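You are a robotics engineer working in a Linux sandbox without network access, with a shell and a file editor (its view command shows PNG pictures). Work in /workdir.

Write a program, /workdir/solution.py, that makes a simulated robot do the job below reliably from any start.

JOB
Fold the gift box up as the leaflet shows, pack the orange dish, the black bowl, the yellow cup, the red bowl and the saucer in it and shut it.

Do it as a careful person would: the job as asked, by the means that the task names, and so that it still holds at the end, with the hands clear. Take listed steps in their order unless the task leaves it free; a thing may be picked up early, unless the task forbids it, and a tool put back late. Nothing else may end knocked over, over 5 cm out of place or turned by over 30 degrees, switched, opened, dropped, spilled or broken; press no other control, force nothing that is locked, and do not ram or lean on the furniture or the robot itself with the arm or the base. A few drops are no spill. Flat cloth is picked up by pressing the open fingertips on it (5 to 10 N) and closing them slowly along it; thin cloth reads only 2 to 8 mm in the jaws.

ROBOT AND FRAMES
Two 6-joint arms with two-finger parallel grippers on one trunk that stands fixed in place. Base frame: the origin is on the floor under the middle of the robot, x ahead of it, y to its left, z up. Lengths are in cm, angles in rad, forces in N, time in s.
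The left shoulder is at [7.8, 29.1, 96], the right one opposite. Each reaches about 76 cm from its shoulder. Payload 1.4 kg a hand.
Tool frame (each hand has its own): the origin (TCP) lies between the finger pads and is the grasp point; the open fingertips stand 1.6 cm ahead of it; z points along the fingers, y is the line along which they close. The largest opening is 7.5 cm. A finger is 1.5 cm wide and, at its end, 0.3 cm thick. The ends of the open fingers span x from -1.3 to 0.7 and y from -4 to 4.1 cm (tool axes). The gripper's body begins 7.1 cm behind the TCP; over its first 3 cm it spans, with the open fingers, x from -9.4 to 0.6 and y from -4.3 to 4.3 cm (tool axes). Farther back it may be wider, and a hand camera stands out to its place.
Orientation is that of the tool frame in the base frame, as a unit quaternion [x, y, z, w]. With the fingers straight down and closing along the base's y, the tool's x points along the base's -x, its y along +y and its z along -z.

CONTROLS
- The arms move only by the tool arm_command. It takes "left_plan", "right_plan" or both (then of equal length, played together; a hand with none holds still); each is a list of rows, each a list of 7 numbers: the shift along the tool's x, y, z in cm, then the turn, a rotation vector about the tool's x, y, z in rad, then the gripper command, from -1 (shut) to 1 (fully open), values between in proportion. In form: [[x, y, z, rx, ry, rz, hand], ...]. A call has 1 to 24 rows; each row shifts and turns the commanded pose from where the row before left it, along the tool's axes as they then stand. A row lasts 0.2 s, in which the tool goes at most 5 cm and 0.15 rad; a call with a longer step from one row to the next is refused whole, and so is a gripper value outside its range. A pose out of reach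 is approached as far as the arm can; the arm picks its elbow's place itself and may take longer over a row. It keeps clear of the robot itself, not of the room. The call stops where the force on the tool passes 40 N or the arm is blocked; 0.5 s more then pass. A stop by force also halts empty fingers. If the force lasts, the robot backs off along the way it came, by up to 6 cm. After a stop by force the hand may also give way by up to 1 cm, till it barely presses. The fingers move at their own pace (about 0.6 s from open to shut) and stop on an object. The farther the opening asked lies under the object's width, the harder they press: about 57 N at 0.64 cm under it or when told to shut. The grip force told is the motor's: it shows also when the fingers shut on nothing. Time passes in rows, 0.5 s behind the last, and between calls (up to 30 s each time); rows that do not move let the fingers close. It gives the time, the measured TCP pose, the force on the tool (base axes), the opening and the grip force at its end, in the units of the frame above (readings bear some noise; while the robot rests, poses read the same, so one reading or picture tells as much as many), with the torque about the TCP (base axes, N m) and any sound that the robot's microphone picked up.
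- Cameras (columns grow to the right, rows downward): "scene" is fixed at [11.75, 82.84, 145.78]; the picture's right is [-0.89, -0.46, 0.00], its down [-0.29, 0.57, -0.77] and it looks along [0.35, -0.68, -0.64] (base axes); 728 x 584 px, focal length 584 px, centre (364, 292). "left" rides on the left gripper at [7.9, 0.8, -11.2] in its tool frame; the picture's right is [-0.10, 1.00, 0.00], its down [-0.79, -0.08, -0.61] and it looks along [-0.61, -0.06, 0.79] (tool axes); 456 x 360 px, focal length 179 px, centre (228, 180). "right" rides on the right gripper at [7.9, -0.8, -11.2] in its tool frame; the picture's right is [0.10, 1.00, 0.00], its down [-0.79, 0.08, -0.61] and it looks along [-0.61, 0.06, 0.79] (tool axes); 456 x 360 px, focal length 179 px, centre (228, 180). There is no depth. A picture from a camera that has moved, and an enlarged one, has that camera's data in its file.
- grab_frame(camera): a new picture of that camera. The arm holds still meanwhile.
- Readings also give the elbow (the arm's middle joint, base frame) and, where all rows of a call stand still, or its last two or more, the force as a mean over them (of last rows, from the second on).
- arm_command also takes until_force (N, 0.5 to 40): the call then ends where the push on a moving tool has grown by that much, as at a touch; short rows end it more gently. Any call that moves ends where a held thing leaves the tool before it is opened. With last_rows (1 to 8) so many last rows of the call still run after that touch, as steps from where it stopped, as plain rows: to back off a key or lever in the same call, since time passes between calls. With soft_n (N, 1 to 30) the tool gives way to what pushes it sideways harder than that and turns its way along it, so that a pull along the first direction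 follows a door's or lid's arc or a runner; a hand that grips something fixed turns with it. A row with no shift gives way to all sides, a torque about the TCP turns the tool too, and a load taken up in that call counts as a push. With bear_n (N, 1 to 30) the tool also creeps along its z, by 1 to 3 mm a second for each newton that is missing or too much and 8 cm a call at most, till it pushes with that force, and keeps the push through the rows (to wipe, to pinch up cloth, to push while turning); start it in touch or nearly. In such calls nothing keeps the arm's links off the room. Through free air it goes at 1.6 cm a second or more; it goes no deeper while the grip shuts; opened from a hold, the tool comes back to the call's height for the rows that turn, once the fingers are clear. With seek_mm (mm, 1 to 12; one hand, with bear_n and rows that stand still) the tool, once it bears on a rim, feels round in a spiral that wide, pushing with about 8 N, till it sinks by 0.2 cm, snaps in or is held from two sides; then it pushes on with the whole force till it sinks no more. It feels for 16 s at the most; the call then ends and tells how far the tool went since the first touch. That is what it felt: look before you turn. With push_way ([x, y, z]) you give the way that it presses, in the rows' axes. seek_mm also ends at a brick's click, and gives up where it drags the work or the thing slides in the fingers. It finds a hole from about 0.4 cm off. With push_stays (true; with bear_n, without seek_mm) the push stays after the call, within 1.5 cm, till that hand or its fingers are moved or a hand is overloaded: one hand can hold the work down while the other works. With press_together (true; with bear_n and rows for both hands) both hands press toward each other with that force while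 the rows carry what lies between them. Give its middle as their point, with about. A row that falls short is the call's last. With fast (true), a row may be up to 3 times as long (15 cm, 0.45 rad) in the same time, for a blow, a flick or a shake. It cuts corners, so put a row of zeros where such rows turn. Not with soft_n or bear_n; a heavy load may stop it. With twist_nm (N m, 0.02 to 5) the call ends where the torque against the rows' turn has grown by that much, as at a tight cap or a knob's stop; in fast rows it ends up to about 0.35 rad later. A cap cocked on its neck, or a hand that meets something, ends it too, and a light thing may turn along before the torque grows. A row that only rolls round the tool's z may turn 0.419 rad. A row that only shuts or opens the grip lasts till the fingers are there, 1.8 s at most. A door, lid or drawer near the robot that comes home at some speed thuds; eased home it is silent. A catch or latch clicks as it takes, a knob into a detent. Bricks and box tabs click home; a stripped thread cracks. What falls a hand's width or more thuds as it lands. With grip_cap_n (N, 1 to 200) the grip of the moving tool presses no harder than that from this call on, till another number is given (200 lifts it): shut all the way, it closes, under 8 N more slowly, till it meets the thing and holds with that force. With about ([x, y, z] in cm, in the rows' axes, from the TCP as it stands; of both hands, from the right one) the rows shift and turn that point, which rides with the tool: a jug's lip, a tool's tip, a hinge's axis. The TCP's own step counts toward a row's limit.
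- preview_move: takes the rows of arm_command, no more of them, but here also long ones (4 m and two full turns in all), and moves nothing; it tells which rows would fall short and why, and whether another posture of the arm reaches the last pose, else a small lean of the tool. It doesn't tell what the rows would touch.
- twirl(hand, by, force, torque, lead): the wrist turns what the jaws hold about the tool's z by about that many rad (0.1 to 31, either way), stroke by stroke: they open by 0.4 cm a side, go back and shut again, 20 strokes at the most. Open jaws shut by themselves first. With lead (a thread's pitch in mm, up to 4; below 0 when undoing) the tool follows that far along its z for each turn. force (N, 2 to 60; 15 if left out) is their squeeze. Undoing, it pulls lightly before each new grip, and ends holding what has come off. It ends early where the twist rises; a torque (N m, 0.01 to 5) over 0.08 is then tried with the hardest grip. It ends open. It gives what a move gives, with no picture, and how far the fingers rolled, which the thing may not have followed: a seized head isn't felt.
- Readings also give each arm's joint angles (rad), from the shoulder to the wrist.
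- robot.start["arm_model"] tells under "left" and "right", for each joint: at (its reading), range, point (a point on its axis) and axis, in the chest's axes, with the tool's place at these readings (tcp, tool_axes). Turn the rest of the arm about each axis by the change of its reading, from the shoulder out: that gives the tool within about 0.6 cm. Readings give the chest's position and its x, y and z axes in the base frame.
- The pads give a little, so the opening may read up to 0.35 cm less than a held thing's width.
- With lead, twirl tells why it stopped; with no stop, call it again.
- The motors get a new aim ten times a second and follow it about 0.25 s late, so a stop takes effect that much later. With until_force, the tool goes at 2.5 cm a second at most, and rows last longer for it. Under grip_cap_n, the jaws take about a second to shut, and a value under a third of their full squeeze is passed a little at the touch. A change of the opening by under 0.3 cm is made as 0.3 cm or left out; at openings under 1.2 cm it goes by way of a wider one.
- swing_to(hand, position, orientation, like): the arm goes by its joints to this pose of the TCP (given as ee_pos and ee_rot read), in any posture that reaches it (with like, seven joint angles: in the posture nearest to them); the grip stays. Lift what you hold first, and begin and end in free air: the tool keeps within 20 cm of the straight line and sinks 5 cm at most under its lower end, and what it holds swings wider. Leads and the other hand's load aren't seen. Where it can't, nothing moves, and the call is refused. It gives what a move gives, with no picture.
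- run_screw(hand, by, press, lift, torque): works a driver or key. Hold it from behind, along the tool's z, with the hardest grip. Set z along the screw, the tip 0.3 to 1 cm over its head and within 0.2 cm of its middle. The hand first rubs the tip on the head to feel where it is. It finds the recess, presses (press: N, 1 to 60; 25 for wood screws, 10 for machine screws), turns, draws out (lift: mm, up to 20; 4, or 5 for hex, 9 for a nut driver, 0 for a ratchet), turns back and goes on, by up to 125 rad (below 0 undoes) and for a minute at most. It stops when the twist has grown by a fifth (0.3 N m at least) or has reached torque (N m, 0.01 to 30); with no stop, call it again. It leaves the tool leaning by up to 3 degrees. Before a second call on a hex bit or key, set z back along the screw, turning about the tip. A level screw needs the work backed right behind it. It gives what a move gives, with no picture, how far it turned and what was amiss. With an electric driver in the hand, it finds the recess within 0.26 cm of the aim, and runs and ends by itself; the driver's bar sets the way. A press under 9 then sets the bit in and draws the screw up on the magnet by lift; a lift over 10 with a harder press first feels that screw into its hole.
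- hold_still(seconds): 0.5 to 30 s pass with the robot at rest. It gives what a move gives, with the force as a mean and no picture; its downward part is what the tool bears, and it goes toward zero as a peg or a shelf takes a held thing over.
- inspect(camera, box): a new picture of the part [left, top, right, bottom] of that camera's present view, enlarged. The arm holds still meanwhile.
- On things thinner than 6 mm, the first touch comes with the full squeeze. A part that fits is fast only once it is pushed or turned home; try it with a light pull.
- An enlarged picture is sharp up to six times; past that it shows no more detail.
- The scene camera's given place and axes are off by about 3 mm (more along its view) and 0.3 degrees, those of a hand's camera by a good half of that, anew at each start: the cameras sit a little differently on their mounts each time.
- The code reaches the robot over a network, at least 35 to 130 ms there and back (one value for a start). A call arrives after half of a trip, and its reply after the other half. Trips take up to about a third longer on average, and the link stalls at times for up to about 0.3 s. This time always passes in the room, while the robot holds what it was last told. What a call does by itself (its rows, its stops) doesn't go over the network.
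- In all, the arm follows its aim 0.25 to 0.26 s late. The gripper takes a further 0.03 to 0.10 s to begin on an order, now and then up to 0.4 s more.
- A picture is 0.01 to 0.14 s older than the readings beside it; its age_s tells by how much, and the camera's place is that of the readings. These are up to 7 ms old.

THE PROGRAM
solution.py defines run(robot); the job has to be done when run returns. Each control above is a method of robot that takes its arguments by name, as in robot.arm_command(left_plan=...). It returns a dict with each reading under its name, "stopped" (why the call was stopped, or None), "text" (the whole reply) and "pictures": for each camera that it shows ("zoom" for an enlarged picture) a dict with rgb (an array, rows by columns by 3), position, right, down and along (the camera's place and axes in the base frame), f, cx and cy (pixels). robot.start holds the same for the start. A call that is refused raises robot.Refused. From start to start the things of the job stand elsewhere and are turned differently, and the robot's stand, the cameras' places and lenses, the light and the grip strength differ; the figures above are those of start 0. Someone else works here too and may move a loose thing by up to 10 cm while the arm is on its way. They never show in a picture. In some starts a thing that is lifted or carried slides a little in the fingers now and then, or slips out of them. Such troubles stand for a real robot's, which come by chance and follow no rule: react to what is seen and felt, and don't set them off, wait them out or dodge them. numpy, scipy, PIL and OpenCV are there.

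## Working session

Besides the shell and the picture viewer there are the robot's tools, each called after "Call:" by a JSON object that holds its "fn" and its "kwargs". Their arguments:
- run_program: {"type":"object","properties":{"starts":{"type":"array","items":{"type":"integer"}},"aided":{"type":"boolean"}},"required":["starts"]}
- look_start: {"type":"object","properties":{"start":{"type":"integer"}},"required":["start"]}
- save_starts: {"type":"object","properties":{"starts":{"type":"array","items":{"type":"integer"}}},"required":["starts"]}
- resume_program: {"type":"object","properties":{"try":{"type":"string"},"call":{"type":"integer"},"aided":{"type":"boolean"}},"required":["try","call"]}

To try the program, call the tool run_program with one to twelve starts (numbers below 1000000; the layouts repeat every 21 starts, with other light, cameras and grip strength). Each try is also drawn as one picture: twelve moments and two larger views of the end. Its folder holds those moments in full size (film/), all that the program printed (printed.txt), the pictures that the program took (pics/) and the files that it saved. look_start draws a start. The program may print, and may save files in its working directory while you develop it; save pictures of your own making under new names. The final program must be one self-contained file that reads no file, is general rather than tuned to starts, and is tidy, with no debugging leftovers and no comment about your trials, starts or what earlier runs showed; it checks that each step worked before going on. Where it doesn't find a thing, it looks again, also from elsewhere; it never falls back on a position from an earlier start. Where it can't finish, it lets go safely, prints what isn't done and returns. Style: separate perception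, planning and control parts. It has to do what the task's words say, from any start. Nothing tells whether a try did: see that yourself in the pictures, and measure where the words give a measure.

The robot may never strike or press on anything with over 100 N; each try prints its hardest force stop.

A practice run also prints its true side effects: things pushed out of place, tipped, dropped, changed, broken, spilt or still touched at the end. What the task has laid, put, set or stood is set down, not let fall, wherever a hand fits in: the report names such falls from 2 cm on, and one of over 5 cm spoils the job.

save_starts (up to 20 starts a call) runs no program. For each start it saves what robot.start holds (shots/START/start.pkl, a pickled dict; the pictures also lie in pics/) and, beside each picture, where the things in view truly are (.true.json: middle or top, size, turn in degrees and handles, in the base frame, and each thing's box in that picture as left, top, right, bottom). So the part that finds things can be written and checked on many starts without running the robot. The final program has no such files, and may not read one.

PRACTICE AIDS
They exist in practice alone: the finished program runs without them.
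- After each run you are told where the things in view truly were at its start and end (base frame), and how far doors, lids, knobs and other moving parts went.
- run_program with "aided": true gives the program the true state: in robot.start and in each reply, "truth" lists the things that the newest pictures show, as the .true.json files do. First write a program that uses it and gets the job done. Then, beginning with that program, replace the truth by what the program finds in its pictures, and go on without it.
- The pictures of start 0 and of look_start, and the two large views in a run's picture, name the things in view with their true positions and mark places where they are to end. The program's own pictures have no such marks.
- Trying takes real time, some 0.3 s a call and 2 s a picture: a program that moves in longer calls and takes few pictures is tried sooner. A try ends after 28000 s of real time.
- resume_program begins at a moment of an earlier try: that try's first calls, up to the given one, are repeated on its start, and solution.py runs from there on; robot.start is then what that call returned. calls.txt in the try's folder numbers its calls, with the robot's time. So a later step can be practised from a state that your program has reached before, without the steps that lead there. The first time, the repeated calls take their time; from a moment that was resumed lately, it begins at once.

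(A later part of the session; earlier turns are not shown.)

```bash
cd /workdir && sed -n 1,480p src/d_plan.py
```

```text
# ======================================================================================
# Planning: the hand's poses for each operation
# ======================================================================================

NO_FORCE = np.zeros(3)
DOWN = axes(-UP, (-1, 0, 0))        # fingers down, camera toward the robot


class Goal:
    """Where a point of the tool is truly to be, and the force it is to exert there."""

    def __init__(self, point, rot, at=TIP, opening=None, force=NO_FORCE, moment=NO_FORCE):
        self.point, self.rot, self.at = np.asarray(point, float), rot, np.asarray(at, float)
        self.opening, self.force, self.moment = opening, np.asarray(force, float), np.asarray(moment, float)

    @property
    def tcp(self):
        return self.point - self.rot @ self.at

    def but(self, shift=NO_FORCE, **changes):
        values = {**vars(self), **changes}
        values["point"] = values["point"] + shift
        return Goal(**values)

    def backed(self, distance):
        return self.but(-distance * self.rot[:, 2])

    def toward(self, other, part):
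        """The goal a part of the way to another one."""
        start = self.tcp + self.rot @ other.at
        moment = self.moment + np.cross(self.point - start, self.force)
        return Goal(start + part * (other.point - start),
                    self.rot @ turn(part * rotvec_of(self.rot.T @ other.rot)), other.at,
                    other.opening, self.force + part * (other.force - self.force), moment + part * (other.moment - moment))


def unloaded(goal):
    return goal.but(force=NO_FORCE, moment=NO_FORCE)


class Section:
    """The cross-section of a crease at a place along it, with a hand that stands across it.

    The hand can be either way round (flip), lean along the crease and roll about it.
    """

    def __init__(self, box, name, along, flip, lean, roll=0.0):
        at, self.axis, self.out, self.up = box.hinge(name)
        self.name, self.rest, self.roll = name, box.angles[name], roll
        self.origin = at + along * self.axis
        self.length = INNER_WALL_DEPTH if name == "inner wall" else PANELS[name].length
        self.upright = turn(self.out * lean) @ axes(-self.up, flip * self.axis)
        self.outer = vec(0, np.sign(self.upright[:, 1] @ self.out), 0)
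        self.corner = 0.5 * abs(math.sin(lean))         # a leaning fingertip's corner is lower by this

    def spin(self, angle):
        return turn(self.axis * angle)

    def on_panel(self, angle, out, up=0.0):
        return self.origin + self.spin(angle) @ (out * self.out + up * self.up)

    def edge(self, angle):
        """The outer corner of the panel's free edge."""
        return self.on_panel(angle, self.length, -CARD / 2)

    def pinch(self, angle, foot, press, thrust, gap=0.0):
        """One fingertip on the card a foot inside the crease, the other at the panel's edge or a gap beyond it."""
        point = self.origin - foot * self.out + (CARD / 2 + self.corner) * self.up
        reach = self.edge(angle) + gap * self.out - point
        width = math.hypot(reach @ self.out, reach @ self.up)
        return Goal(point, self.spin(math.atan2(reach @ self.up, reach @ self.out)) @ self.upright,
                    TIP - self.outer * width / 2, width, -press * UP - thrust * self.out,
                    crease_moment(self.name, angle, self.rest) * self.axis)

    def fork(self, angle, bite, press=0.0, inner_gap=0.0, outer_gap=0.0):
        """The jaws astride the panel, holding it at an angle unless there are gaps."""
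        roll = max(0.0, angle - SQUARE)
        slant = angle - roll
        width = (bite * math.cos(slant) + CARD) / math.sin(slant)
        opening = min(width + inner_gap + outer_gap, FULL_OPENING)
        tip = self.edge(angle) + self.spin(roll) @ ((outer_gap - opening / 2) * self.out
                                                    + (self.corner - bite) * self.up)
        if inner_gap:
            return Goal(tip, self.spin(roll) @ self.upright, TIP, opening)
        moment = crease_moment(self.name, angle, self.rest) * self.axis + np.cross(tip - self.origin, press * UP)
        return Goal(tip, self.spin(roll) @ self.upright, TIP, max(0.0, width - 0.35), -press * UP, moment)

    def clamp(self, angle, foot, roll, press, thrust, gap=0.0):
        """One fingertip on the card a foot inside the crease, the other finger holding the panel over at an angle."""
        low, slant = CARD / 2 + 0.25 * math.sin(roll), angle - roll
        if slant < SQUARE:
            width = self.length * math.cos(slant) + CARD / 2 + foot * math.cos(roll) - low * math.sin(roll)
        else:
            width = (CARD / 2 + foot * math.sin(angle) + low * math.cos(angle)) / math.sin(slant)
        width = min(width + gap, FULL_OPENING)
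        point = self.origin - foot * self.out + (low + self.corner) * self.up
        moment = crease_moment(self.name, angle, self.rest) * self.axis
        return Goal(point, self.spin(roll) @ self.upright, TIP - self.outer * width / 2, width,
                    -press * UP - thrust * self.out, moment)

    def grip(self, angle, out, opening=0.0):
        """The jaws flat on the panel's faces, their tips that far out from the crease."""
        moment = 0.0 if opening else crease_moment(self.name, angle, self.rest)
        return Goal(self.on_panel(angle, out), self.spin(angle - SQUARE) @ self.upright, TIP, opening,
                    moment=moment * self.axis)


INNER_WALL_DEPTH = 4.88         # between the tabs
LEANS = np.arange(-40, 41, 10) * DEG


class Task:
    """Something for one hand to do, in one of several styles.

    goals() gives the hand's main poses and shapes() the box's at each of them, touched the panels
    that the fingers may meet, and support() the points that need the table under them.  The planner
    sets way, and holder if the other hand has to hold the box.
    """

    name, touched, hands = "box", [], tuple(HANDS)
    holding = way = holder = None
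    tries = 14
    brush = 0.0         # how far the hand may push the card aside
    shifts = ()         # other places that the box takes meanwhile, in its own frame

    def __str__(self):
        return f"{type(self).__name__.lower()} the {self.name}"

    def shapes(self, box):
        return [box]

    def support(self, box, style):
        return [box.point((0, 0, 0))]

    def ready(self, goal, distance):
        """Where the hand waits before its first goal."""
        return unloaded(goal).but(distance * UP)


class Hold(Task):
    """Presses the box onto the table with shut fingers."""

    opening, hover = 0.0, 1.0

    def __init__(self, spots, press):
        self.spots, self.press = spots, press

    def ready(self, goal, distance):
        return unloaded(goal).but(distance * UP, opening=self.opening)

    def styles(self, box):
        leans = [vec(0, 0, 0)] + [rz(a) @ vec(22 * DEG, 0, 0) for a in np.arange(8) * 45 * DEG]
        lying = card_points(box.placed(0, 0, 0))
        lying = cKDTree(lying[lying[:, 2] < TABLE + 0.4, :2])
        spots = [spot for spot in self.spots if lying.query(spot)[0] < 0.9]
        return itertools.product(spots, leans, np.arange(6) * 60 * DEG)

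    def awkwardness(self, style):
        return 0.5 * np.linalg.norm(style[1])

    def support(self, box, style):
        return [box.point((*style[0], 0))]

    def goals(self, box, style):
        spot, lean, spin = style
        rot = box.rot @ turn(lean) @ axes(-UP, rz(spin)[:, 0])
        return [Goal(box.point((*spot, CARD)), rot, TIP, 0.0, -self.press * UP)]


class Steady(Hold):
    """Keeps the box from sliding and tipping, with the front wall between the jaws."""

    touched = ["front wall", "wall top", "inner wall", "near front ear", "far front ear"]
    opening, hover = 2.6, 0.0

    def __init__(self, press=8.0):
        super().__init__([(x, -8.33) for x in (-4, 0, 4)], press)

    def styles(self, box):
        return itertools.product(self.spots, [vec(0, lean, 0) for lean in LEANS], (0, math.pi))

    def goals(self, box, style):
        spot, lean, spin = style
        rot = box.rot @ turn(lean) @ axes(-UP, rz(spin)[:, 0])
        return [Goal(box.point((*spot, 3.4)), rot, TIP, 0.0, -self.press * UP)]


class Drag(Hold):
    """Slides and turns the blank along a path of places: one hand presses on its front part, the other on the lid."""

    holding = Hold([(0, 18), (-4, 27), (4, 27)], 9.0)
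    path, tries = None, 50

    def __init__(self):
        super().__init__([(0, -12), (-4, -4), (4, -4), (0, 2)], 9.0)


class Slide(Steady):
    """Does the same for the box, holding it by the finished front wall."""

    path, tries = None, 50

    def __init__(self):
        super().__init__(3.0)


class Fold(Task):
    """Takes a panel to a peak angle."""

    def __init__(self, name, peak):
        self.name, self.peak = name, peak
        self.panel = panel = PANELS[name]
        rim = (panel.outline - panel.hinge[:2]) @ np.column_stack([panel.outward[:2], panel.axis[:2]])
        edge = rim[rim[:, 0] > rim[:, 0].max() - 0.01, 1]
        self.places = (-1.5, 0, 1.5) if name == "inner wall" else np.linspace(edge.min() + 2.5, edge.max() - 2.5, 3)

    def section(self, box, style):
        return Section(box, self.name, *style)

    def angles(self, box):
        return np.linspace(box.fold(self.name), self.peak, 4)

    def shapes(self, box):
        return [box.folded(self.name, angle) for angle in self.angles(box)]

    @property
    def kept(self):
        return kept_angle(min(self.peak, SIDE_LIMIT) if self.name.endswith("side") else self.peak)

    def outcome(self, box):
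        return box.folded(self.name, max(box.fold(self.name), self.kept))

    @property
    def touched(self):
        return creases_of(self.name)

    def styles(self, box):
        return itertools.product(self.places, (1, -1), LEANS)

    def awkwardness(self, style):
        return abs(style[2]) + 0.02 * abs(style[0])


class Prise(Fold):
    """Lifts a panel off the table: one fingertip presses inside the crease, the other on the edge, and the hand rolls."""

    PRESS, THRUST, SQUEEZE = 20.0, 2.5, 11.0
    FOOT, GAP, ROLL = 1.0, 0.8, 46 * DEG

    def __init__(self, name, box):
        super().__init__(name, box.fold(name) + self.ROLL)

    def styles(self, box):
        return itertools.product(self.places, (1, -1), LEANS[2:-2], self.ROLL - vec(0, 6, 12, 18) * DEG)

    def awkwardness(self, style):
        return 3 * abs(style[2]) + 0.02 * abs(style[0]) + 7 * (self.ROLL - style[3])

    def support(self, box, style):
        crease = self.section(box, style)
        return [crease.origin, crease.edge(0) + crease.out]

    def angles(self, box):
        return [box.fold(self.name), self.peak]

    def outcome(self, box):
        return box.copy(**{self.name: box.angles[self.name] + 18 * DEG})

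    def goals(self, box, style):
        crease = self.section(box, style)
        return [self.landing(crease, self.GAP), crease.pinch(crease.rest + crease.roll, self.FOOT, self.PRESS, self.THRUST)]

    def landing(self, crease, gap):
        """Both fingertips pressed down; the outer one bears a fifth of it, on the table a gap away from the edge."""
        goal = crease.pinch(crease.rest, self.FOOT, self.PRESS, 0.0 if gap else self.THRUST, gap)
        return goal.but(moment=-self.PRESS / 5 * goal.opening * crease.axis)


class Bend(Fold):
    """Folds a raised panel with one hand: the jaws close astride its edge and roll about the crease."""

    PRESS = 8.0

    def support(self, box, style):
        crease = self.section(box, style)
        return [crease.origin + k * crease.axis for k in (-2, 2)]

    def bite(self, crease):
        return float(np.clip((crease.edge(crease.rest) - crease.origin) @ crease.up - 0.2, 1.3, 2.6))

    def angles(self, box):
        return [max(box.fold(self.name), 20 * DEG), min(SQUARE, self.peak), self.peak]

    def goals(self, box, style):
        crease = self.section(box, style)
        first, *others = self.angles(box)
        return [crease.fork(first, self.bite(crease), 0, 0.7, 0.7)] + [
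            crease.fork(angle, self.bite(crease), self.PRESS) for angle in others]


class Flatten(Fold):
    """Folds an upright panel far over, so that it stays upright: one fingertip presses inside it, and the jaws close."""

    PRESS, THRUST = 18.0, 3.5

    def styles(self, box):
        return itertools.product(self.places, (1, -1), LEANS[1:-1], vec(28, 36, 45) * DEG)

    def awkwardness(self, style):
        return abs(style[2]) + 0.02 * abs(style[0]) + 2 * (45 * DEG - style[3])

    def support(self, box, style):
        crease = self.section(box, style)
        return [crease.origin, crease.origin - self.foot(crease) * crease.out]

    def foot(self, crease):
        """As far in as the jaws open, and as lets the outer fingertip stay on the panel."""
        return min(FULL_OPENING - 0.75 - crease.length * math.cos(crease.rest - 6 * DEG),
                   ((crease.length - 0.6) * math.sin(self.peak - crease.roll) - 0.25) / math.sin(crease.roll))

    def goal(self, crease, foot, angle, gap=0.0):
        roll = float(np.interp(angle / DEG, (65, 115), (6 * DEG, crease.roll)))
        thrust = self.THRUST * crease_moment(self.name, angle, crease.rest) / self.panel.strength
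        return crease.clamp(angle, foot, roll, self.PRESS, thrust, gap)

    def stroke(self, crease, foot):
        """Goals up to the peak, as far apart as the jaws' least step."""
        goals = [self.goal(crease, foot, self.peak)]
        for angle in steps(self.peak, crease.rest, DEG):
            goal = self.goal(crease, foot, angle)
            if goal.opening > goals[-1].opening + 0.31:
                goals.append(goal)
        return goals[::-1]

    def goals(self, box, style):
        crease = self.section(box, style)
        foot, (first, *others) = self.foot(crease), self.angles(box)
        return [self.goal(crease, foot, first, 0.6)] + [self.goal(crease, foot, angle) for angle in others]


class Swing(Fold):
    """Folds an ear: the jaws take it from above and turn about its upright crease."""

    OUT, BITE, AHEAD = 4.2, 1.6, 22 * DEG
    PUSH = 2.5          # inward, since a side that is pushed outward loses some of its fold
    holding = Hold([(-4, -4), (4, -4), (-4, 4), (4, 4), (0, 17), (0, 25), (-5, -12.3), (0, -12.3), (5, -12.3)], 14.0)

    def styles(self, box):
        upward = np.sign(box.hinge(self.name)[1][2])
        return itertools.product([upward * (2.27 - self.BITE)], (1, -1), upward * SQUARE + LEANS[2:-2])

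    def awkwardness(self, style):
        return abs(abs(style[2]) - SQUARE)

    def goals(self, box, style):
        return [self.astride(self.section(box, style), 3.2)] + [
            self.turning(box, style, angle).but(opening=0.3) for angle in self.angles(box)[1:]]

    def turning(self, box, style, angle):
        """The ear held at an angle, with its side upright."""
        side = self.panel.parent
        goal = self.section(box.folded(side, SQUARE), style).grip(angle, self.OUT)
        return goal.but(force=-self.PUSH * box.hinge(side)[2])

    def astride(self, crease, opening):
        """The jaws start a little ahead in their turn, as the wrist's range is short."""
        goal = crease.grip(crease.rest, self.OUT, opening)
        return goal.but(rot=crease.spin(self.AHEAD) @ goal.rot)


FRONT = ["front wall", "wall top", "inner wall"]


def with_front(box, *degrees):
    return box.copy(**dict(zip(FRONT, vec(*degrees) * DEG)))


class Raise(Fold):
    """Pushes the front wall up, with a fingertip at the edge of the inner wall."""

    holding = Hold([(x, y) for x in (-3.5, 0, 3.5) for y in (0, 4)], 18.0)
    touched = Steady.touched
    OUT, ROLL = 2.4, -25 * DEG

    def __init__(self, peak=130 * DEG):
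        super().__init__("inner wall", peak)

    def styles(self, box):
        return itertools.product(self.places, (1, -1), LEANS[2:-2])

    def support(self, box, style):
        return [box.point((x, -8, 0)) for x in (-4, 4)]

    def stages(self, box):
        """Rows of the front wall's, wall top's and inner wall's angles, and the push inward and downward."""
        return [(*self.rest(box), 2, 0), (4, 6, 26, 3, -3), (20, 9, 34, 3, -2.5), (90, 8, 36, 3, 1)]

    def rest(self, box):
        return [box.angles[name] / DEG for name in FRONT]

    def outcome(self, box):
        return with_front(box, 50, 5, 22)

    def stage(self, box, angle):
        """The stage at which the inner wall has an angle to the table."""
        rows = np.array(self.stages(box))
        return [np.interp(angle / DEG, np.maximum.accumulate(rows[:, :3].sum(1)), column) for column in rows.T]

    def shape(self, box, angle):
        return with_front(box, *self.stage(box, angle)[:3])

    def angles(self, box):
        return np.linspace(sum(self.rest(box)) * DEG, self.peak, 4)

    def shapes(self, box):
        return [self.shape(box, angle) for angle in self.angles(box)]

    def roll(self, angle):
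        return self.ROLL

    def opening(self, angle, snug):
        return 0.0

    def goal(self, box, style, angle):
        wall, roll = Section(box, "front wall", *style), self.roll(angle)
        corner = self.shape(box, angle).hinge("inner wall")[0] + style[0] * wall.axis
        finger = wall.spin(max(angle, SQUARE + roll))
        tip = corner + wall.spin(angle) @ wall.out * INNER_WALL_DEPTH - finger @ wall.out * (INNER_WALL_DEPTH - self.OUT)
        tip += finger @ wall.out * max(0.0, TABLE + 0.3 - tip[2]) / math.cos(roll) + wall.corner * UP
        tip += np.interp(angle / DEG, (150, 210), (CARD, 0)) * wall.out - finger @ UP * CARD / 2
        opening = self.opening(angle, ((wall.origin - tip) @ wall.out + CARD / 2) / math.cos(roll))
        inward, down = self.stage(box, angle)[3:]
        return Goal(tip, wall.spin(roll) @ wall.upright, TIP - wall.outer * opening / 2, opening,
                    -inward * wall.out - down * UP)

    def goals(self, box, style):
        first, *others = [self.goal(box, style, angle) for angle in self.angles(box)]
        return [first.but(box.rot @ vec(0, -1.5, 0))] + others


class Break(Fold):
    """Folds the narrow wall top, which wouldn't give before the inner wall does, in jaws that reach down to its crease."""

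    touched = Raise.touched
    TILT, FRONT = 45 * DEG, 30 * DEG

    def __init__(self):
        super().__init__("inner wall", SQUARE + self.TILT - self.FRONT)

    def styles(self, box):
        return itertools.product(self.places, (1, -1), LEANS[2:-2])

    def support(self, box, style):
        return [box.point((x, -8, 0)) for x in (-4, 4)]

    def outcome(self, box):
        return with_front(box, 45, 52, 18)

    def shape(self, box, angle):
        front = np.interp(angle, (self.peak - 25 * DEG, self.peak), (box.fold("front wall"), self.FRONT))
        return box.copy(**{"front wall": front, "wall top": angle - box.angles["inner wall"]})

    def shapes(self, box):
        return [self.shape(box, angle) for angle in self.angles(box)]

    def goal(self, box, style, angle):
        """The inner fingertip just under the crease, the jaws at an angle to the front wall."""
        shape = self.shape(box, angle)
        crease = Section(shape, "wall top", *style)
        moment = 26.0 * min(1.0, (angle - box.fold("inner wall")) / (10 * DEG))
        depth = np.interp(angle / DEG, (40, 80), (0.55, 0.15))
        return Goal(crease.origin + CARD / 2 * crease.up - depth * crease.out + crease.corner * UP,
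                    crease.spin(angle - SQUARE) @ crease.upright, TIP - crease.outer * 0.3, 0.0,
                    -moment / 5.1 / math.cos(shape.fold("front wall")) * UP, moment * crease.axis)

    def astride(self, box, style, angle, opening):
        return unloaded(self.goal(box, style, angle)).but(opening=opening)
```

```bash
cd /workdir && sed -n 480,830p src/d_plan.py
```

```text
    def goals(self, box, style):
        first, *others = self.angles(box)
        return [self.astride(box, style, first, 2.2)] + [self.goal(box, style, angle) for angle in others]


class Tuck(Raise):
    """Rolls the inner wall over the ears with one finger, then pinches both walls till the tabs are home."""

    holding = Hold([(0, 4), (-3.5, 4), (3.5, 4), (0, 11), (0, 17)], 16.0)
    OUT = 2.9
    RESULTS = (90, 78, 101, 3), (52, 52, 25, 7), (52, 50, 62, 7)        # tucked in, or sprung back

    def __init__(self):
        super().__init__(3 * SQUARE)

    def stages(self, box):
        front, top, inner = self.rest(box)
        return [(front, top, inner, 1, 0), (75, top + 10, inner + 8, 3, 1.5), (88, top + 22, inner + 14, 3, 4),
                (90, 92, 55, 2, 6), (90, 85, 95, 0, 7)]

    def roll(self, angle):
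        return float(np.interp(angle / DEG, (200, 255), (self.ROLL, 0)))

    def opening(self, angle, snug):
        return float(np.interp(angle / DEG, (172, 192), (5.6, snug)))

    def outcome(self, box):
        return with_front(box, 90, 74, 105)

    def pinch(self, box, style, height, width, press):
        """The inner fingertip at a height, a width away from the front wall's face."""
        goal = self.goal(box, style, self.peak)
        point = box.point((box.local(goal.point)[0], width - 8.82, height + 0.5 * abs(math.sin(style[2]))))
        return Goal(point, goal.rot, TIP + np.sign(goal.at - TIP) * width / 2, width, -press * UP)


class Seat(Fold):
    """Presses on the top of the front wall till the tabs click home."""

    touched = Raise.touched
    HEIGHT = 5.4

    def __init__(self):
        super().__init__("inner wall", math.pi)

    def styles(self, box):
        return itertools.product((-3, 0, 3), (1, -1), LEANS[2:-2])

    def support(self, box, style):
        return [box.point((style[0], -8, 0))]

    def shapes(self, box):
        return [box]

    def outcome(self, box):
        box = with_front(box, 90, 90, 90)
        box.locked = True
        return box

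    def goals(self, box, style):
        along, flip, lean = style
        return [Goal(box.point((along, -8.15, self.HEIGHT)), box.rot @ ry(lean) @ axes(-UP, (0, flip, 0)),
                     TIP, 0.0, -20 * UP)]


class Lift(Fold):
    """Begins to fold the back wall up, lifting the lid by its flap."""

    holding = Steady()
    touched = ["flap"]
    OUT, FLEX = 2.0, 6 * DEG

    def __init__(self, peak=46 * DEG):
        super().__init__("back wall", peak)

    def styles(self, box):
        return itertools.product((-3, 0, 3), (1, -1), LEANS)

    def outcome(self, box):
        return box.copy(**{"back wall": 13 * DEG, "lid": 5 * DEG})

    def shape(self, box, angle):
        flex = self.FLEX * min(1.0, (angle - box.fold("back wall")) / (13 * DEG))
        return box.copy(**{"back wall": angle, "lid": box.fold("lid") + flex})

    def shapes(self, box):
        return [self.shape(box, angle) for angle in self.angles(box)]

    def goal(self, box, style, angle, opening=0.0):
        flap = Section(self.shape(box, angle), "flap", *style)
        goal = flap.grip(flap.rest, self.OUT, opening)
        return goal if opening else goal.but(force=1.2 * flap.up)

    def goals(self, box, style):
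        first, *others = self.angles(box)
        return [self.goal(box, style, first, 2.4)] + [self.goal(box, style, angle) for angle in others]

    def ready(self, goal, distance):
        return unloaded(goal).backed(distance)


class Push(Fold):
    """Pushes the lifted lid up with shut fingers, which folds the back wall."""

    holding = Steady()
    touched = ["lid", "flap"]

    def __init__(self, peak=100 * DEG):
        super().__init__("lid", peak)

    def styles(self, box):
        return itertools.product((-3, 0, 3), (1, -1), LEANS[1:-1], vec(-33, -45) * DEG)

    def rest(self, box):
        """The lid's angle to the table."""
        return box.fold("back wall") + box.fold("lid")

    def outcome(self, box):
        return box.copy(**{"back wall": 46 * DEG, "lid": 8 * DEG})

    def shape(self, box, angle):
        back = min(SQUARE, box.fold("back wall") + 0.85 * (angle - self.rest(box)))
        return box.copy(**{"back wall": back, "lid": angle - back})

    def angles(self, box):
        return np.linspace(self.rest(box), self.peak, 3)

    def shapes(self, box):
        return [self.shape(box, angle) for angle in self.angles(box)]

    def goal(self, box, style, angle):
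        """The fingers' side against the lid's end at first, their tips on its face later."""
        wall = Section(box, "back wall", *style)
        corner = self.shape(box, angle).hinge("flap")[0] + style[0] * wall.axis
        finger = wall.spin(max(angle, SQUARE + wall.roll))
        bite = np.interp(angle / DEG, (120, 150), (3.2, 5.5))
        return Goal(corner - finger @ (bite * wall.out + (CARD + wall.corner) * UP), wall.spin(wall.roll) @ wall.upright,
                    TIP, 0.0, 1.5 * wall.spin(angle)[:, 2])

    def goals(self, box, style):
        first, *others = [self.goal(box, style, angle) for angle in self.angles(box)]
        return [first.but(-unit(first.force))] + others

    def ready(self, goal, distance):
        return unloaded(goal).backed(distance)


class Shoehorn(Steady):
    """Holds the front wall and leans away from the lid, so that the flap lands on the inner finger.

    As the hand rolls up again, that finger guides the flap in behind the wall.
    """

    touched = Steady.touched + ["flap"]
    WIDE, STEEP = 48 * DEG, 24 * DEG

    def styles(self, box):
        return itertools.product([(x, -8.33) for x in (-3.5, 0, 3.5)], [vec(0, lean, 0) for lean in LEANS[2:-2]],
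                                 (0, math.pi))

    def leaning(self, box, style, lean, slack=0.0, press=0.0):
        """The outer fingertip stays on the wall's face, and the inner finger lies on its top."""
        upright = super().goals(box, style)[0].rot
        opening = 0.98 * math.cos(lean) + 1.9 * math.sin(lean) + slack
        outer = vec(0, -np.sign(upright[:, 1] @ box.rot[:, 1]), 0)
        return Goal(box.point((style[0][0], -8.82, 3.45)), turn(box.rot[:, 0] * lean) @ upright,
                    TIP + outer * opening / 2, opening, -press * UP)

    def goals(self, box, style):
        wide, steep = (self.leaning(box, style, lean) for lean in (self.WIDE, self.STEEP))
        return 3 * super().goals(box, style) + [wide, wide, steep, wide.backed(4)]


class Shut(Push):
    """Pushes the raised lid over and down."""

    holding = Shoehorn()
    UPRIGHT = 118 * DEG         # up to here the lid would tip the box if that weren't held fast
    LANDED, GUIDED = 157 * DEG, 170 * DEG

    def __init__(self):
        super().__init__(math.pi)

    def outcome(self, box):
        return box.copy(**{"back wall": SQUARE, "lid": SQUARE, "flap": SQUARE})

    def angles(self, box):
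        first = self.rest(box)
        return [first, max(first, 95 * DEG), max(first, self.UPRIGHT), 138 * DEG, self.LANDED, 166 * DEG, self.peak]


class Grasp(Task):
    """Has the jaws round a dish that stands at one of some spots, given in the box frame.

    The hand leans toward a heading, about the line along which it closes.
    """

    BITE = 1.1          # of the fingertips beyond the rim

    def __init__(self, name, spots, spare):
        self.name, self.dish, self.spots = name, DISHES[name], spots
        self.width = 2 * self.dish.radius
        self.opening = min(FULL_OPENING, self.width + spare)

    def styles(self, box):
        return itertools.product(self.spots, np.arange(24) * 15 * DEG, vec(-8, 0, 12, 24, 32, 40) * DEG)

    def grip(self, style):
        """What can't change while the dish is held."""
        return style[2]

    def awkwardness(self, style):
        return abs(style[2])

    def goal(self, centre, heading, lean):
        """The pads at the rim of a dish whose foot is at a point of the base frame."""
        return Goal(centre + (self.dish.height - 0.1) * UP, rz(heading) @ ry(-lean) @ DOWN,
                    TIP - self.BITE * vec(0.3, 0, 1), self.opening)

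    def goals(self, box, style):
        goal = self.goal(box.point(style[0]), box.yaw + style[1], *style[2:])
        return [goal, goal.but(7 * UP)]


class Nip(Grasp):
    """Has the jaws astride the wall of a dish, which lets the hand lean farther."""

    def __init__(self, name, spots, leans):
        super().__init__(name, spots, 0.0)
        self.width, self.opening, self.leans = 0.3, 1.9, leans

    def styles(self, box):
        return itertools.product(self.spots, np.arange(24) * 15 * DEG, self.leans, (1, -1))

    def grip(self, style):
        return style[3]

    def goal(self, centre, heading, lean, flip):
        rim = centre + rz(heading) @ vec(0.15 - self.dish.radius, 0, self.dish.height)
        bite = (self.dish.height - 0.15 - (self.opening / 2 + 0.25) * math.sin(48 * DEG)) / math.cos(48 * DEG)
        return Goal(rim, rz(heading) @ ry(-lean) @ axes(-UP, (0, flip, 0)), TIP - bite * UP, self.opening)


class Park(Grasp):
    """Puts a dish, which is taken in a way that the planner sets, somewhere else on the table."""

    taken = None

    def __init__(self, name, spots):
        super().__init__(name, spots, 1.5)

    def taking(self, box, centre):
        spot = box.local(centre)
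        return Grasp(self.name, [spot], 1.2 if box.locked and np.abs(spot[:2]).max() < 8 else 2.6)


class Draw(Nip):
    """Brings a far dish nearer, holding it by its wall."""

    taken = None

    def __init__(self, name, spots):
        super().__init__(name, spots, [DISHES[name].flare])

    def taking(self, box, centre):
        return Nip(self.name, [box.local(centre)], vec(40, 48, 56) * DEG)


class Pack(Park):
    """Puts a dish in a free corner of the box, or the last one in the middle."""

    MIDDLE, HALF = vec(0, 0.5), vec(6.3, 7.0)       # of the floor that the wings and the flap leave free
    LAST = list(DISHES)[-1]
    brush = 0.4

    def __init__(self, name, box):
        radius = DISHES[name].radius
        corner = unit(self.HALF - radius) * (radius + DISHES[self.LAST].radius + 0.8)
        slots = [vec(0, 0)] if name == self.LAST else [corner * (x, y) for x in (-1, 1) for y in (-1, 1)]
        self.dish = DISHES[name]
        spots = sorted((self.eased(self.MIDDLE + slot, box) for slot in slots), key=lambda row: -row[0])
        Grasp.__init__(self, name, [spot for gap, spot in spots if gap > min(0.1, spots[0][0] - 0.1)], 0.7)

    def gaps(self, spots, box):
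        """How clear of the other dishes and of the floor's rim the dish is at some spots."""
        gaps = np.minimum((self.HALF + 0.6 - np.abs(spots[:, :2] - self.MIDDLE)).min(1) - self.dish.radius, 0.6)
        for name, centre in box.contents.items():
            gaps = np.minimum(gaps, np.linalg.norm(spots - centre, axis=1) - self.dish.radius - DISHES[name].radius)
        return gaps

    def eased(self, slot, box):
        """The best gap and its spot, at or near a slot."""
        spots = level_grid(vec(*slot, CARD), (1.6, 1.61), 0.2).reshape(-1, 3)
        gaps = self.gaps(spots, box)
        best = np.argmax(gaps - 0.2 * np.linalg.norm(spots[:, :2] - slot, axis=1))
        return gaps[best], spots[best]

    def outcome(self, box):
        box = box.copy()
        box.contents[self.name] = min(self.spots, key=lambda spot: (spot[1], spot[0]))
        return box


def next_task(box, attempts):
    """What the leaflet and the packing ask for next; None when the box is shut."""
    angle = {name: value / DEG for name, value in box.angles.items()}
    ears = [f"{side} {end} ear" for end in ("front", "back") for side in ("near", "far")]

    def erect(name, least, peak):
        """A panel that keeps springing back too far is folded farther each time, and less is asked of it."""
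        if angle[name] < 13:
            return Prise(name, box)
        if angle[name] < 48:
            return Bend(name, 112 * DEG)
        again = min(attempts[f"flatten the {name}"], 4)
        return Flatten(name, min(peak + 3 * again, 174) * DEG) if angle[name] < least - 2 * again else None

    def steps_in_order():
        if not box.locked:
            if angle["front wall"] < 30:
                yield erect("near side", 0, 0)
                if box.fold("inner wall") < 9 * DEG:
                    yield Prise("inner wall", box)
                least = 83 if max(angle[ear] for ear in ears) < 40 else 70
                yield from (erect(side, least, 162) for side in ("far side", "near side"))
                yield from (Swing(ear, 148 * DEG) for ear in ears if angle[ear] < 72)
                yield Raise()
            if box.fold("inner wall") < 45 * DEG:
                yield Break()
            yield Tuck() if box.fold("inner wall") < 155 * DEG else Seat()
        lid = angle["back wall"] + angle["lid"]
        if lid < 8:
            yield from (erect(wing, 90, 168) for wing in ("near wing", "far wing"))
            yield erect("flap", 68, 132)
            yield Lift()
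        if lid < 36:
            yield Push()
        yield from (Pack(name, box) for name in DISHES if name not in box.contents)
        if lid < 172:
            yield Shut()

    return next(filter(None, steps_in_order()), None)
```

```bash
cd /workdir && sed -n 1,470p src/f_job.py
```

```text
# ======================================================================================
# Control: moving about and looking
# ======================================================================================

class Motion:
    """Moves that all tasks are made of."""

    def __init__(self, robot):
        self.rig, self.room = Rig(robot), Room()
        self.planner, self.arms, self.belief = Planner(self.room), self.rig.arms, self.rig.belief

    @property
    def box(self):
        return self.belief.box

    def balls(self, hand):
        return arm_balls(hand, self.arms[hand].posture(), self.arms[hand].opening)

    def clearance(self, hand, opening, held=None):
        return self.planner.clearance(hand, opening, self.box, self.balls(OTHER[hand]), held)

    def travel(self, hand, goal, held=None):
        """Takes a hand through free air to a goal; the jaws stay as they are if they hold a dish."""
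        route = self.planner.route(hand, self.arms[hand].posture(), inverse(hand, goal.tcp, goal.rot),
                                   self.clearance(hand, goal.opening, held))
        self.rig.move({hand: [step.but(opening=None if held else goal.opening) for step in route]},
                      16 if held else 22, free=True)

    def rest(self, hand):
        goal = Goal(vec(27, 44 * HANDS[hand], TABLE + 24), DOWN, TIP, FULL_OPENING)
        if np.linalg.norm(self.arms[hand].point() - goal.point) > 5:
            self.travel(hand, goal)

    def lift(self, hand, height, opening=0.0):
        """Takes the load off a hand, opens it slowly and raises it."""
        arm = self.arms[hand]
        goal = unloaded(arm.goal).but(point=arm.point(arm.goal.at))
        path = [goal] + [goal.but(opening=part * opening) for part in (0.5, 0.7, 0.85, 1, 1) if opening]
        self.insist(hand, path + [path[-1].but(height * UP)], 10, free=True)

    def insist(self, hand, path, speed, against=None, **options):
        """Follows a path under load, while a hand that holds the box takes up half of the sideways push.

        Jaws that close round a turning panel may be taken for a lost grip; the path then goes on.
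        """
        arm = self.arms[hand]
        for stops in itertools.count():
            goals = {hand: path}
            if against:
                goals[OTHER[hand]] = [against.but(force=against.force - goal.force * vec(0.5, 0.5, 0)) for goal in path]
            try:
                return self.rig.move(goals, speed, **options)
            except Setback as setback:
                if "left the tool" not in str(setback) or stops == 4:
                    raise
            misses = [np.linalg.norm(arm.point(goal.at) - goal.point) for goal in path]
            path = path[min(int(np.argmin(misses)) + 1, len(path) - 1):]

    def land(self, hand, goal):
        """Brings a hand down on a spot, anew if friction in its joints has put it aside, and then loads it."""
        arm, offset = self.arms[hand], np.zeros(3)
        for _ in range(3):
            self.rig.settle(hand, unloaded(goal).but(offset + UP), 0.2, 8)
            self.insist(hand, [unloaded(goal).but(offset), goal.but(offset, force=0.2 * goal.force, moment=0.2 * goal.moment)],
                        4, dwell=1)
            miss = (arm.point(goal.at) - goal.point) * vec(1, 1, 0)
            if np.linalg.norm(miss) < 0.35:
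                break
            offset -= 0.8 * miss
        self.insist(hand, [goal.but(offset)], 4, dwell=1)

    def wait(self, seconds):
        self.rig.call("hold_still", seconds=seconds)

    def let_go_of_all(self):
        """Frees both hands from whatever they touch, the less loaded one first."""
        for arm in sorted(self.arms.values(), key=lambda arm: arm.goal.force[2], reverse=True):
            for back, up in ((4, 4), (0, 6), (2, 0)):
                here = Goal(arm.point(), arm.pose()[1])
                if here.point[2] > TABLE + 22:
                    break
                try:
                    openings = np.minimum(arm.opening + vec(0.2, 0.5, 0.8, 1.2, 1.6), FULL_OPENING)
                    path = [here] + [here.but(opening=opening) for opening in openings] + [here.backed(back)]
                    self.insist(arm.hand, path + [path[-1].but(up * UP)], 6, free=True)
                    break
                except Setback as setback:
                    print(f"backing off: {setback}")


class Looking(Motion):
    """Keeps the beliefs about the box, the room and the dishes up to date."""

    SIGHTS = [(48, -38), (48, 38), (30, -25), (30, 25), (64, -25), (64, 25), (35, -52), (35, 52), (45, -5), (45, 5)]

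    def picture(self, camera):
        return self.rig.scene_close_up(self.box.point((0, 6, 0)), 30) if camera == "scene" else self.rig.view(camera)

    def look(self, hand, guesses=()):
        """Takes pictures until one shows the box, with the hand's own camera first; returns those taken, if one did."""
        views = []
        for camera in (hand, "scene", OTHER[hand]):
            views.append(self.picture(camera))
            if self.belief.recognise(views[-1], guesses) if guesses else self.belief.update(views[-1]):
                return views
        for view in views:
            if self.belief.find_again(view):
                self.belief.update(self.picture(hand))
                return views
        return None

    def go_to_see(self, hand, target, bearing=0.0):
        """Takes a hand to where its camera sees a point; returns whether there is such a place."""
        self.rest(OTHER[hand])
        goal = self.planner.lookout(hand, target, bearing, self.clearance(hand, FULL_OPENING))
        if goal:
            self.travel(hand, goal)
        return goal is not None

    def review(self, hand, names, guesses=()):
        """Looks, from elsewhere if need be, until the box's place and some of its creases are known."""
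        def known():
            return seen and not set(names) & set(self.belief.unsure())

        seen = self.look(hand, guesses)
        if seen and not known():
            self.belief.update(self.picture("scene"))
        for hand, bearing in itertools.product((hand, OTHER[hand]), (0, 45 * DEG, -45 * DEG)):
            if known():
                return
            target = np.mean([self.box.hinge(name)[0] for name in names] + [self.box.point((0, 0, 0))], 0)
            if self.go_to_see(hand, target, bearing):
                seen = self.look(hand, () if seen else guesses) or seen
        if not seen:
            raise Setback("the box isn't as expected")

    def survey(self):
        """Finds the box, the table and the leaflet, from the first pictures and, where they don't do, from others."""
        views = [self.rig.view(camera, self.rig.robot.start["pictures"][camera]) for camera in ("scene", *HANDS)]
        views = [view for view in views if self.belief.update(view)]
        for hand, aside in itertools.product(HANDS, (8, -8, 0)):
            if len(views) >= 2:
                break
            arm = self.arms[hand]
            self.rig.move({hand: [Goal(vec(28, (22 + aside) * HANDS[hand], TABLE + 27), DOWN, TIP, arm.grip)]}, 15, free=True)
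            views += [view for view in map(self.rig.view, ("scene", hand)) if self.belief.update(view)]
        self.room.survey(views, self.box)
        if self.room.outline is None:
            raise Failed("the box isn't to be seen")
        self.room.find_dishes(views, DISHES)

    def lost_dishes(self):
        return [name for name in DISHES if name not in self.room.dishes and name not in self.belief.contents]

    def seek_dishes(self):
        """Looks in the box and all over the table for the dishes whose places aren't known."""
        sights = [self.box.place[:2]] * self.belief.locked + self.SIGHTS
        for bearing, (x, y) in itertools.product((0, 45 * DEG, -45 * DEG), sights):
            hand = "left" if y > 0 else "right"
            if self.lost_dishes() and self.go_to_see(hand, vec(x, y, TABLE), bearing):
                views = [self.rig.view(hand), self.rig.view("scene")]
                self.belief.update(views[0])
                self.room.find_dishes(views, self.lost_dishes())
        for name in self.lost_dishes():
            raise Failed(f"the {name} isn't to be seen")

    def confirm(self, hand, planned, names=()):
        """Looks once more before the hand sets to work: things may have been moved while it was on its way."""
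        dishes, views = dict(self.room.dishes), self.look(hand)
        if not views:
            raise Setback("the box isn't as expected")
        if (np.linalg.norm((self.box.place - planned.place) * vec(1, 1, 12)) > 2.5
                or any(abs(self.box.fold(name) - planned.fold(name)) > 12 * DEG for name in names)):
            raise Changed("the box isn't as planned")
        near = [name for name in dishes if np.linalg.norm(dishes[name] - self.box.point((0, 6, 0))) < 35]
        for name in self.room.find_dishes(views[:1], near):
            if np.linalg.norm(self.room.dishes[name] - dishes[name]) > 4:
                raise Changed(f"the {name} isn't where it was")


# ======================================================================================
# Control: folding
# ======================================================================================

class Folding(Looking):
    """One method for each kind of task on the box."""

    def get_ready(self, task, height):
        """Brings the hands into place for a task; returns the working hand and its style."""
        planned, hand, style = self.box, task.way.hand, task.way.style
        if task.holder:
            holder, above = OTHER[hand], task.holding.ready(task.holding.goals(planned, task.holder.style)[0], 5)
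            if not balls_gap(arm_balls(holder, inverse(holder, above.tcp, above.rot)), self.balls(hand)) > 7:
                self.rest(hand)
            self.travel(holder, above)
            self.confirm(holder, planned)
            self.hold(task.holding, task.holder)
        else:
            self.rest(OTHER[hand])
        self.travel(hand, task.ready(task.goals(self.box, style)[0], height))
        self.confirm(hand, planned, {task.name} & set(PANELS))
        return hand, style

    def hold(self, holding, way):
        goal = holding.goals(self.box, way.style)[0]
        self.rig.settle(way.hand, holding.ready(goal, holding.hover), 0.4)
        self.insist(way.hand, [unloaded(goal)] * 3 + [goal], 5, grip_cap_n=200)

    def expect(self, name, angle, spread, slide):
        """A panel has been let go at about an angle, and the box may have slid."""
        self.belief.expect(name, angle, spread)
        self.belief.loosen_place(slide)

    def drag(self, task):
        hand, _ = self.get_ready(task, 5)
        self.hold(task, task.way)
        holds = {way.hand: (holding, way.style) for holding, way in ((task, task.way), (task.holding, task.holder)) if way}
        boxes = [self.box.placed(*place) for place in path_between(self.box.place, task.path[-1])]
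        paths = {}
        for each, (holding, style) in holds.items():
            goals = [holding.goals(box, style)[0] for box in boxes]
            pull = TABLE_FRICTION * holding.press * unit((goals[-1].point - self.arms[each].point()) * vec(1, 1, 0))
            paths[each] = [goal.but(force=goal.force + pull) for goal in goals]
        try:
            self.rig.move(paths, 7, dwell=1)
            misses = {each: (path[-1].point - self.arms[each].point()) * vec(1, 1, 0) for each, path in paths.items()}
            self.rig.move({each: [paths[each][-1].but(miss)] for each, miss in misses.items()}, 7, dwell=1)
        finally:
            self.belief.slid(min(boxes, key=lambda box: np.linalg.norm(
                task.goals(box, task.way.style)[0].point - self.arms[hand].point())).place)
        for each, (holding, _) in holds.items():
            self.lift(each, 8, holding.opening)
        self.review(hand, [])

    def prise(self, task):
        hand, style = self.get_ready(task, 4)
        arm, crease = self.arms[hand], task.section(self.box, style)
        self.land(hand, task.landing(crease, task.GAP))
        taken, squeezing = task.landing(crease, 0.0), crease.length - 1.2
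        self.insist(hand, [taken.but(opening=squeezing)], 4, dwell=6, grip_cap_n=task.SQUEEZE)
        foot = max(0.0, task.FOOT + arm.opening + 0.15 - taken.opening)
        first = crease.pinch(crease.rest, foot, task.PRESS, task.THRUST)
        error = (arm.point(first.at) - first.point) * vec(1, 1, 0)

        def rolled(begin, end, step):
            return [crease.pinch(angle, foot, task.PRESS, task.THRUST).but(error, opening=squeezing)
                    for angle in (begin, *steps(begin, end, step))]

        angle, peak = crease.rest, crease.rest + crease.roll
        while arm.squeeze > 1.5 and angle < peak:
            begin, angle = angle, min(angle + task.ROLL / 2 + DEG, peak)
            self.insist(hand, rolled(begin, angle, 1.5 * DEG), 4)
        if arm.squeeze > 1.5:
            self.wait(4)
        crease.rest = rest = max(crease.rest, kept_angle(angle))
        path = rolled(angle, rest + 5 * DEG, 4 * DEG)
        path += [path[-1].but(opening=min(arm.opening + gap, FULL_OPENING), force=-8 * UP) for gap in (0.0, 0.4, 0.8, 1.4)]
        self.insist(hand, path + [unloaded(path[-1]), unloaded(path[-1]).but(4 * UP)], 6)
        self.expect(task.name, 0.8 * rest, 10 * DEG, 0.4)
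        self.review(hand, [task.name])

    def bend(self, task):
        hand, style = self.get_ready(task, 4.5)
        crease = task.section(self.box, style)
        bite = task.bite(crease)
        self.rig.settle(hand, crease.fork(crease.rest, bite, 0, 0.7, 0.7), speed=8)
        self.insist(hand, [crease.fork(crease.rest, bite, task.PRESS)], 4, dwell=2, grip_cap_n=200)
        self.insist(hand, [crease.fork(angle, bite, task.PRESS) for angle in steps(crease.rest, task.peak, 5 * DEG)], 5)
        self.wait(5)
        crease.rest = rest = max(crease.rest, kept_angle(task.peak))
        path = [crease.fork(angle, bite, 4) for angle in steps(task.peak, rest, 6 * DEG)]
        path += [crease.fork(rest, bite, 0, gap / 2, gap) for gap in steps(0, 1.6, 0.25)]
        self.insist(hand, path + [path[-1].but((bite + 3) * UP)], 7)
        self.expect(task.name, rest, 10 * DEG, 1.0)
        self.review(hand, [task.name])

    def flatten(self, task):
        hand, style = self.get_ready(task, 5)
        crease = task.section(self.box, style)
        foot = task.foot(crease)
        landing = task.goal(crease, foot, crease.rest, 0.6)
        self.rig.settle(hand, unloaded(landing).but(UP), 0.2, 8)
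        self.insist(hand, [unloaded(landing), landing], 4, dwell=1)
        self.insist(hand, task.stroke(crease, foot), 1.5, grip_cap_n=200, dwell=1)
        self.wait(6)
        crease.rest = max(crease.rest, task.kept)
        path = task.stroke(crease, foot)[::-1] + [task.goal(crease, foot, crease.rest, 1.0)]
        self.insist(hand, path + [unloaded(path[-1]), unloaded(path[-1]).backed(5).but(UP)], 6)
        self.expect(task.name, crease.rest, 8 * DEG, 1.2)
        for child in NAMES:
            if PANELS[child].parent == task.name:
                self.belief.loosen(child, 3 * DEG)
        self.review(hand, [task.name])

    def swing(self, task):
        hand, style = self.get_ready(task, 5)
        box, crease = self.box, task.section(self.box, style)
        self.rig.settle(hand, task.astride(crease, 3.2), 0.3, 8)
        taken, rest = crease.rest + task.AHEAD, max(crease.rest, task.kept)
        path = [task.astride(crease, 1.4), task.turning(box, style, taken).but(opening=0.6)]
        path += [task.turning(box, style, angle) for angle in (taken, *steps(taken, task.peak, 7 * DEG))]
        self.insist(hand, path, 6, grip_cap_n=200)
        self.wait(4)
        box = box.folded(task.name, rest)
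        path = [task.turning(box, style, angle) for angle in steps(task.peak, rest, 7 * DEG)]
        path += [unloaded(path[-1]).but(opening=opening) for opening in steps(0.3, 2.7, 0.6)]
        self.insist(hand, path + [path[-1].but(6 * UP)], 8)
        self.lift(OTHER[hand], 6)
        self.expect(task.name, rest, 10 * DEG, 0.3)
        self.belief.loosen(PANELS[task.name].parent, 2 * DEG)
        self.review(hand, [task.name])

    def review_front(self, hand, *guesses):
        """Tells which of some shapes, each three angles and their spread in degrees, the front wall has taken."""
        self.belief.loosen_place(0.4)
        guesses = [(with_front(self.box, *guess[:3]), dict.fromkeys(FRONT, guess[3] * DEG)) for guess in guesses]
        self.belief.expect_angles(*guesses[0])
        self.review(hand, FRONT[:1], guesses)

    def raise_front(self, task):
        hand, style = self.get_ready(task, 4)
        holder, box = self.arms[OTHER[hand]].goal, self.box
        self.rig.settle(hand, unloaded(task.goals(box, style)[0]), 0.4, 8)
        first, *_, last = task.angles(box)
        path = [task.goal(box, style, angle) for angle in (first, *steps(first, last, 4 * DEG))]
        self.insist(hand, path, 6, holder, grip_cap_n=200)
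        self.wait(4)
        path = [unloaded(task.goal(box, style, angle)) for angle in steps(last, 70 * DEG, 6 * DEG)]
        self.insist(hand, path + [path[-1].backed(6)], 8, holder)
        self.lift(OTHER[hand], 8)
        self.review_front(hand, (50, 5, 22, 6), (*task.rest(box), 6))

    def break_top(self, task):
        hand, style = self.get_ready(task, 8)
        box, first = self.box, self.box.fold("inner wall")
        astride = task.astride(box, style, first, 2.2)
        self.rig.move({hand: [astride.backed(6.5)]}, 8, free=True)
        self.rig.settle(hand, astride.backed(1.5), 0.15, 8)
        self.insist(hand, [astride.backed(1.5).but(opening=1.3), astride.but(opening=1.3)], 4, dwell=1, grip_cap_n=200)
        self.insist(hand, [task.goal(box, style, first)], 4, dwell=3)
        offset, marks = 0.0, (first, (first + task.peak) / 2, task.peak, task.peak, task.peak)
        for begin, end in zip(marks, marks[1:]):
            path = [task.goal(box, style, angle) for angle in steps(begin, end, 4 * DEG)]
            self.insist(hand, [goal.but(offset * UP) for goal in path], 5, dwell=1)
            offset += 1.2 * min(0.0, (path[-1].point - self.arms[hand].point(path[-1].at))[2])
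        self.wait(5)
        rest = first + kept_angle(task.peak - first)
        path = [unloaded(task.goal(box, style, angle)) for angle in steps(task.peak, rest, 5 * DEG)]
        path += [task.astride(box, style, rest, opening) for opening in steps(0.6, 2.4, 0.45)]
        self.insist(hand, path + [path[-1].backed(7)], 7)
        self.review_front(hand, (45, 50, 18, 6))

    def tuck(self, task):
        hand, style = self.get_ready(task, 5)
        holder, box = self.arms[OTHER[hand]].goal, self.box
        self.rig.settle(hand, unloaded(task.goals(box, style)[0]), 0.4, 8)
        first, *_, last = task.angles(box)
        path = [task.goal(box, style, angle) for angle in (first, *steps(first, last, 4 * DEG))]
        self.insist(hand, path, 5, holder, grip_cap_n=200)
        self.insist(hand, [path[-1].but(opening=0.0)], 5, holder, dwell=4)
        path = [task.pinch(box, style, *stage) for stage in ((3.0, 1.9, 3), (2.0, 2.15, 4), (1.0, 2.4, 4))]
        self.insist(hand, path, 4, holder, dwell=2)
        short = np.clip((self.arms[hand].point(path[-1].at) - path[-1].point)[2], 0.0, 1.0)
        self.insist(hand, [path[-1].but(-1.5 * short * UP)], 4, holder, dwell=2)
        path = [task.pinch(box, style, 1.0 - short, max(width, 1.0), 0).but(opening=width)
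                for width in (2.0, 1.6, 1.2, 0.8, 0.0) for _ in range(4)]
        self.insist(hand, path, 4, holder, dwell=2)
        path = [path[-1].but(opening=opening) for opening in steps(0.6, 2.6, 0.4)]
        self.insist(hand, path + [path[-1].but(8 * UP)], 7, holder)
        self.lift(OTHER[hand], 8)
        self.review_front(hand, *task.RESULTS)

    def seat(self, task):
        hand, style = self.get_ready(task, 4)
        goal = task.goals(self.box, style)[0]
        self.rig.settle(hand, unloaded(goal).but(UP), 0.2)
        self.insist(hand, [goal.but(force=-press * UP) for press in (4, 8, 12, 16, 20, 25) for _ in range(3)], 4)
        self.lift(hand, 6)
        if self.rig.clicks >= 2:
            self.belief.lock()
            self.review_front(hand, (90, 90, 90, 1.5))
        else:
            self.review_front(hand, *Tuck.RESULTS)

    def review_lid(self, hand, *guesses):
        """Tells which of some shapes, each the back wall's and the lid's angle and their spread, the lid has taken."""
        self.belief.loosen_place(0.4)
        names = ["back wall", "lid"]
        guesses = [(self.box.copy(**dict(zip(names, vec(*guess[:2]) * DEG))), dict.fromkeys(names, guess[2] * DEG))
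                   for guess in guesses]
        self.belief.expect_angles(*guesses[0])
        self.review(hand, names[1:], guesses)

    def lift_lid(self, task):
        hand, style = self.get_ready(task, 6)
        box, first = self.box, self.box.fold("back wall")
        astride = task.goal(box, style, first, 2.4)
        self.rig.move({hand: [astride.backed(4.5)]}, 8, free=True)
        self.rig.settle(hand, astride, 0.3, 8)
        self.insist(hand, [astride.but(opening=1.0), astride.but(opening=0.0)], 5, dwell=4, grip_cap_n=16)
        self.insist(hand, [task.goal(box, style, angle) for angle in steps(first, task.peak, 4 * DEG)], 7)
        self.wait(4)
        rest = 13 * DEG
        box = box.folded("back wall", rest)
        path = [unloaded(task.goal(box, style, angle)) for angle in steps(task.peak, rest, 5 * DEG)]
        path += [task.goal(box, style, rest, opening) for opening in (0.6, 1.2, 2.4)]
        self.insist(hand, path + [path[-1].backed(6)], 8)
        self.lift(OTHER[hand], 8, task.holding.opening)
        self.belief.loosen("flap", 5 * DEG)
        self.review_lid(hand, (12, 5, 6))

    def sweep(self, task, box, first, last, speed=8):
        self.insist(task.way.hand, [task.goal(box, task.way.style, angle) for angle in steps(first, last, 3 * DEG)], speed)

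    def push_lid(self, task):
        hand, style = self.get_ready(task, 5)
        box = self.box
        self.rig.settle(hand, unloaded(task.goals(box, style)[0]), 0.4, 8)
        self.sweep(task, box, task.rest(box), task.peak)
        self.wait(4)
        path = [unloaded(task.goal(box, style, angle)) for angle in steps(task.peak, 44 * DEG, 4 * DEG)]
        self.insist(hand, path + [path[-1].backed(6)], 8)
        self.lift(OTHER[hand], 8, task.holding.opening)
        self.review_lid(hand, (46, 8, 7), (box.fold("back wall") / DEG, box.fold("lid") / DEG, 6))

    def shut(self, task):
        hand, style = self.get_ready(task, 5)
        box, other, horn = self.box, OTHER[hand], task.holding

        def lean(first, last, slack, press):
            return [horn.leaning(box, task.holder.style, angle, slack, press) for angle in steps(first, last, 6 * DEG)]

        def bear(angle, press):
            self.insist(hand, [task.goal(box, style, angle).but(force=-press * UP)], 4, dwell=2)

        self.rig.settle(hand, unloaded(task.goals(box, style)[0]), 0.4, 8)
        self.sweep(task, box, task.rest(box), task.UPRIGHT)
        self.insist(other, lean(0, 0, 0.35, 0) + lean(0, horn.WIDE, 0.35, 0) + lean(horn.WIDE, horn.WIDE, 0, 3), 5)
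        self.sweep(task, box, task.UPRIGHT, task.LANDED, 6)
        bear(task.LANDED, 2)
        self.insist(other, lean(horn.WIDE, horn.STEEP, 0.1, 2), 3, dwell=1)
        for angle in steps(task.LANDED, task.GUIDED, 4.5 * DEG):
            bear(angle, 3)
        path = lean(horn.STEEP, 45 * DEG, 0.4, 0)
        self.insist(other, path + [path[-1].backed(2), path[-1].backed(7)], 5)
        for press in (4, 8):
            bear(task.peak, press)
        self.wait(4)
        self.lift(hand, 15)
        self.wait(8)
        self.review_lid(hand, (90, 90, 2), (75, 60, 10), (60, 40, 10))


# ======================================================================================
# Control: the dishes
# ======================================================================================

class Packing(Looking):
    GRIP = 20.0

    def spot_dish(self, hand, name, around, half):
        """Where the hand's camera sees a dish on the level of a point near it; None if it doesn't."""
        view = self.rig.view(hand)
        centre, score = find_dish(view, colour_kinds(view), DISHES[name], around, (half, half))
        return centre if score > 0.45 else None

    def take(self, task):
        """Grips a dish, after feeling the table beside it; returns the goal at which it does."""
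```

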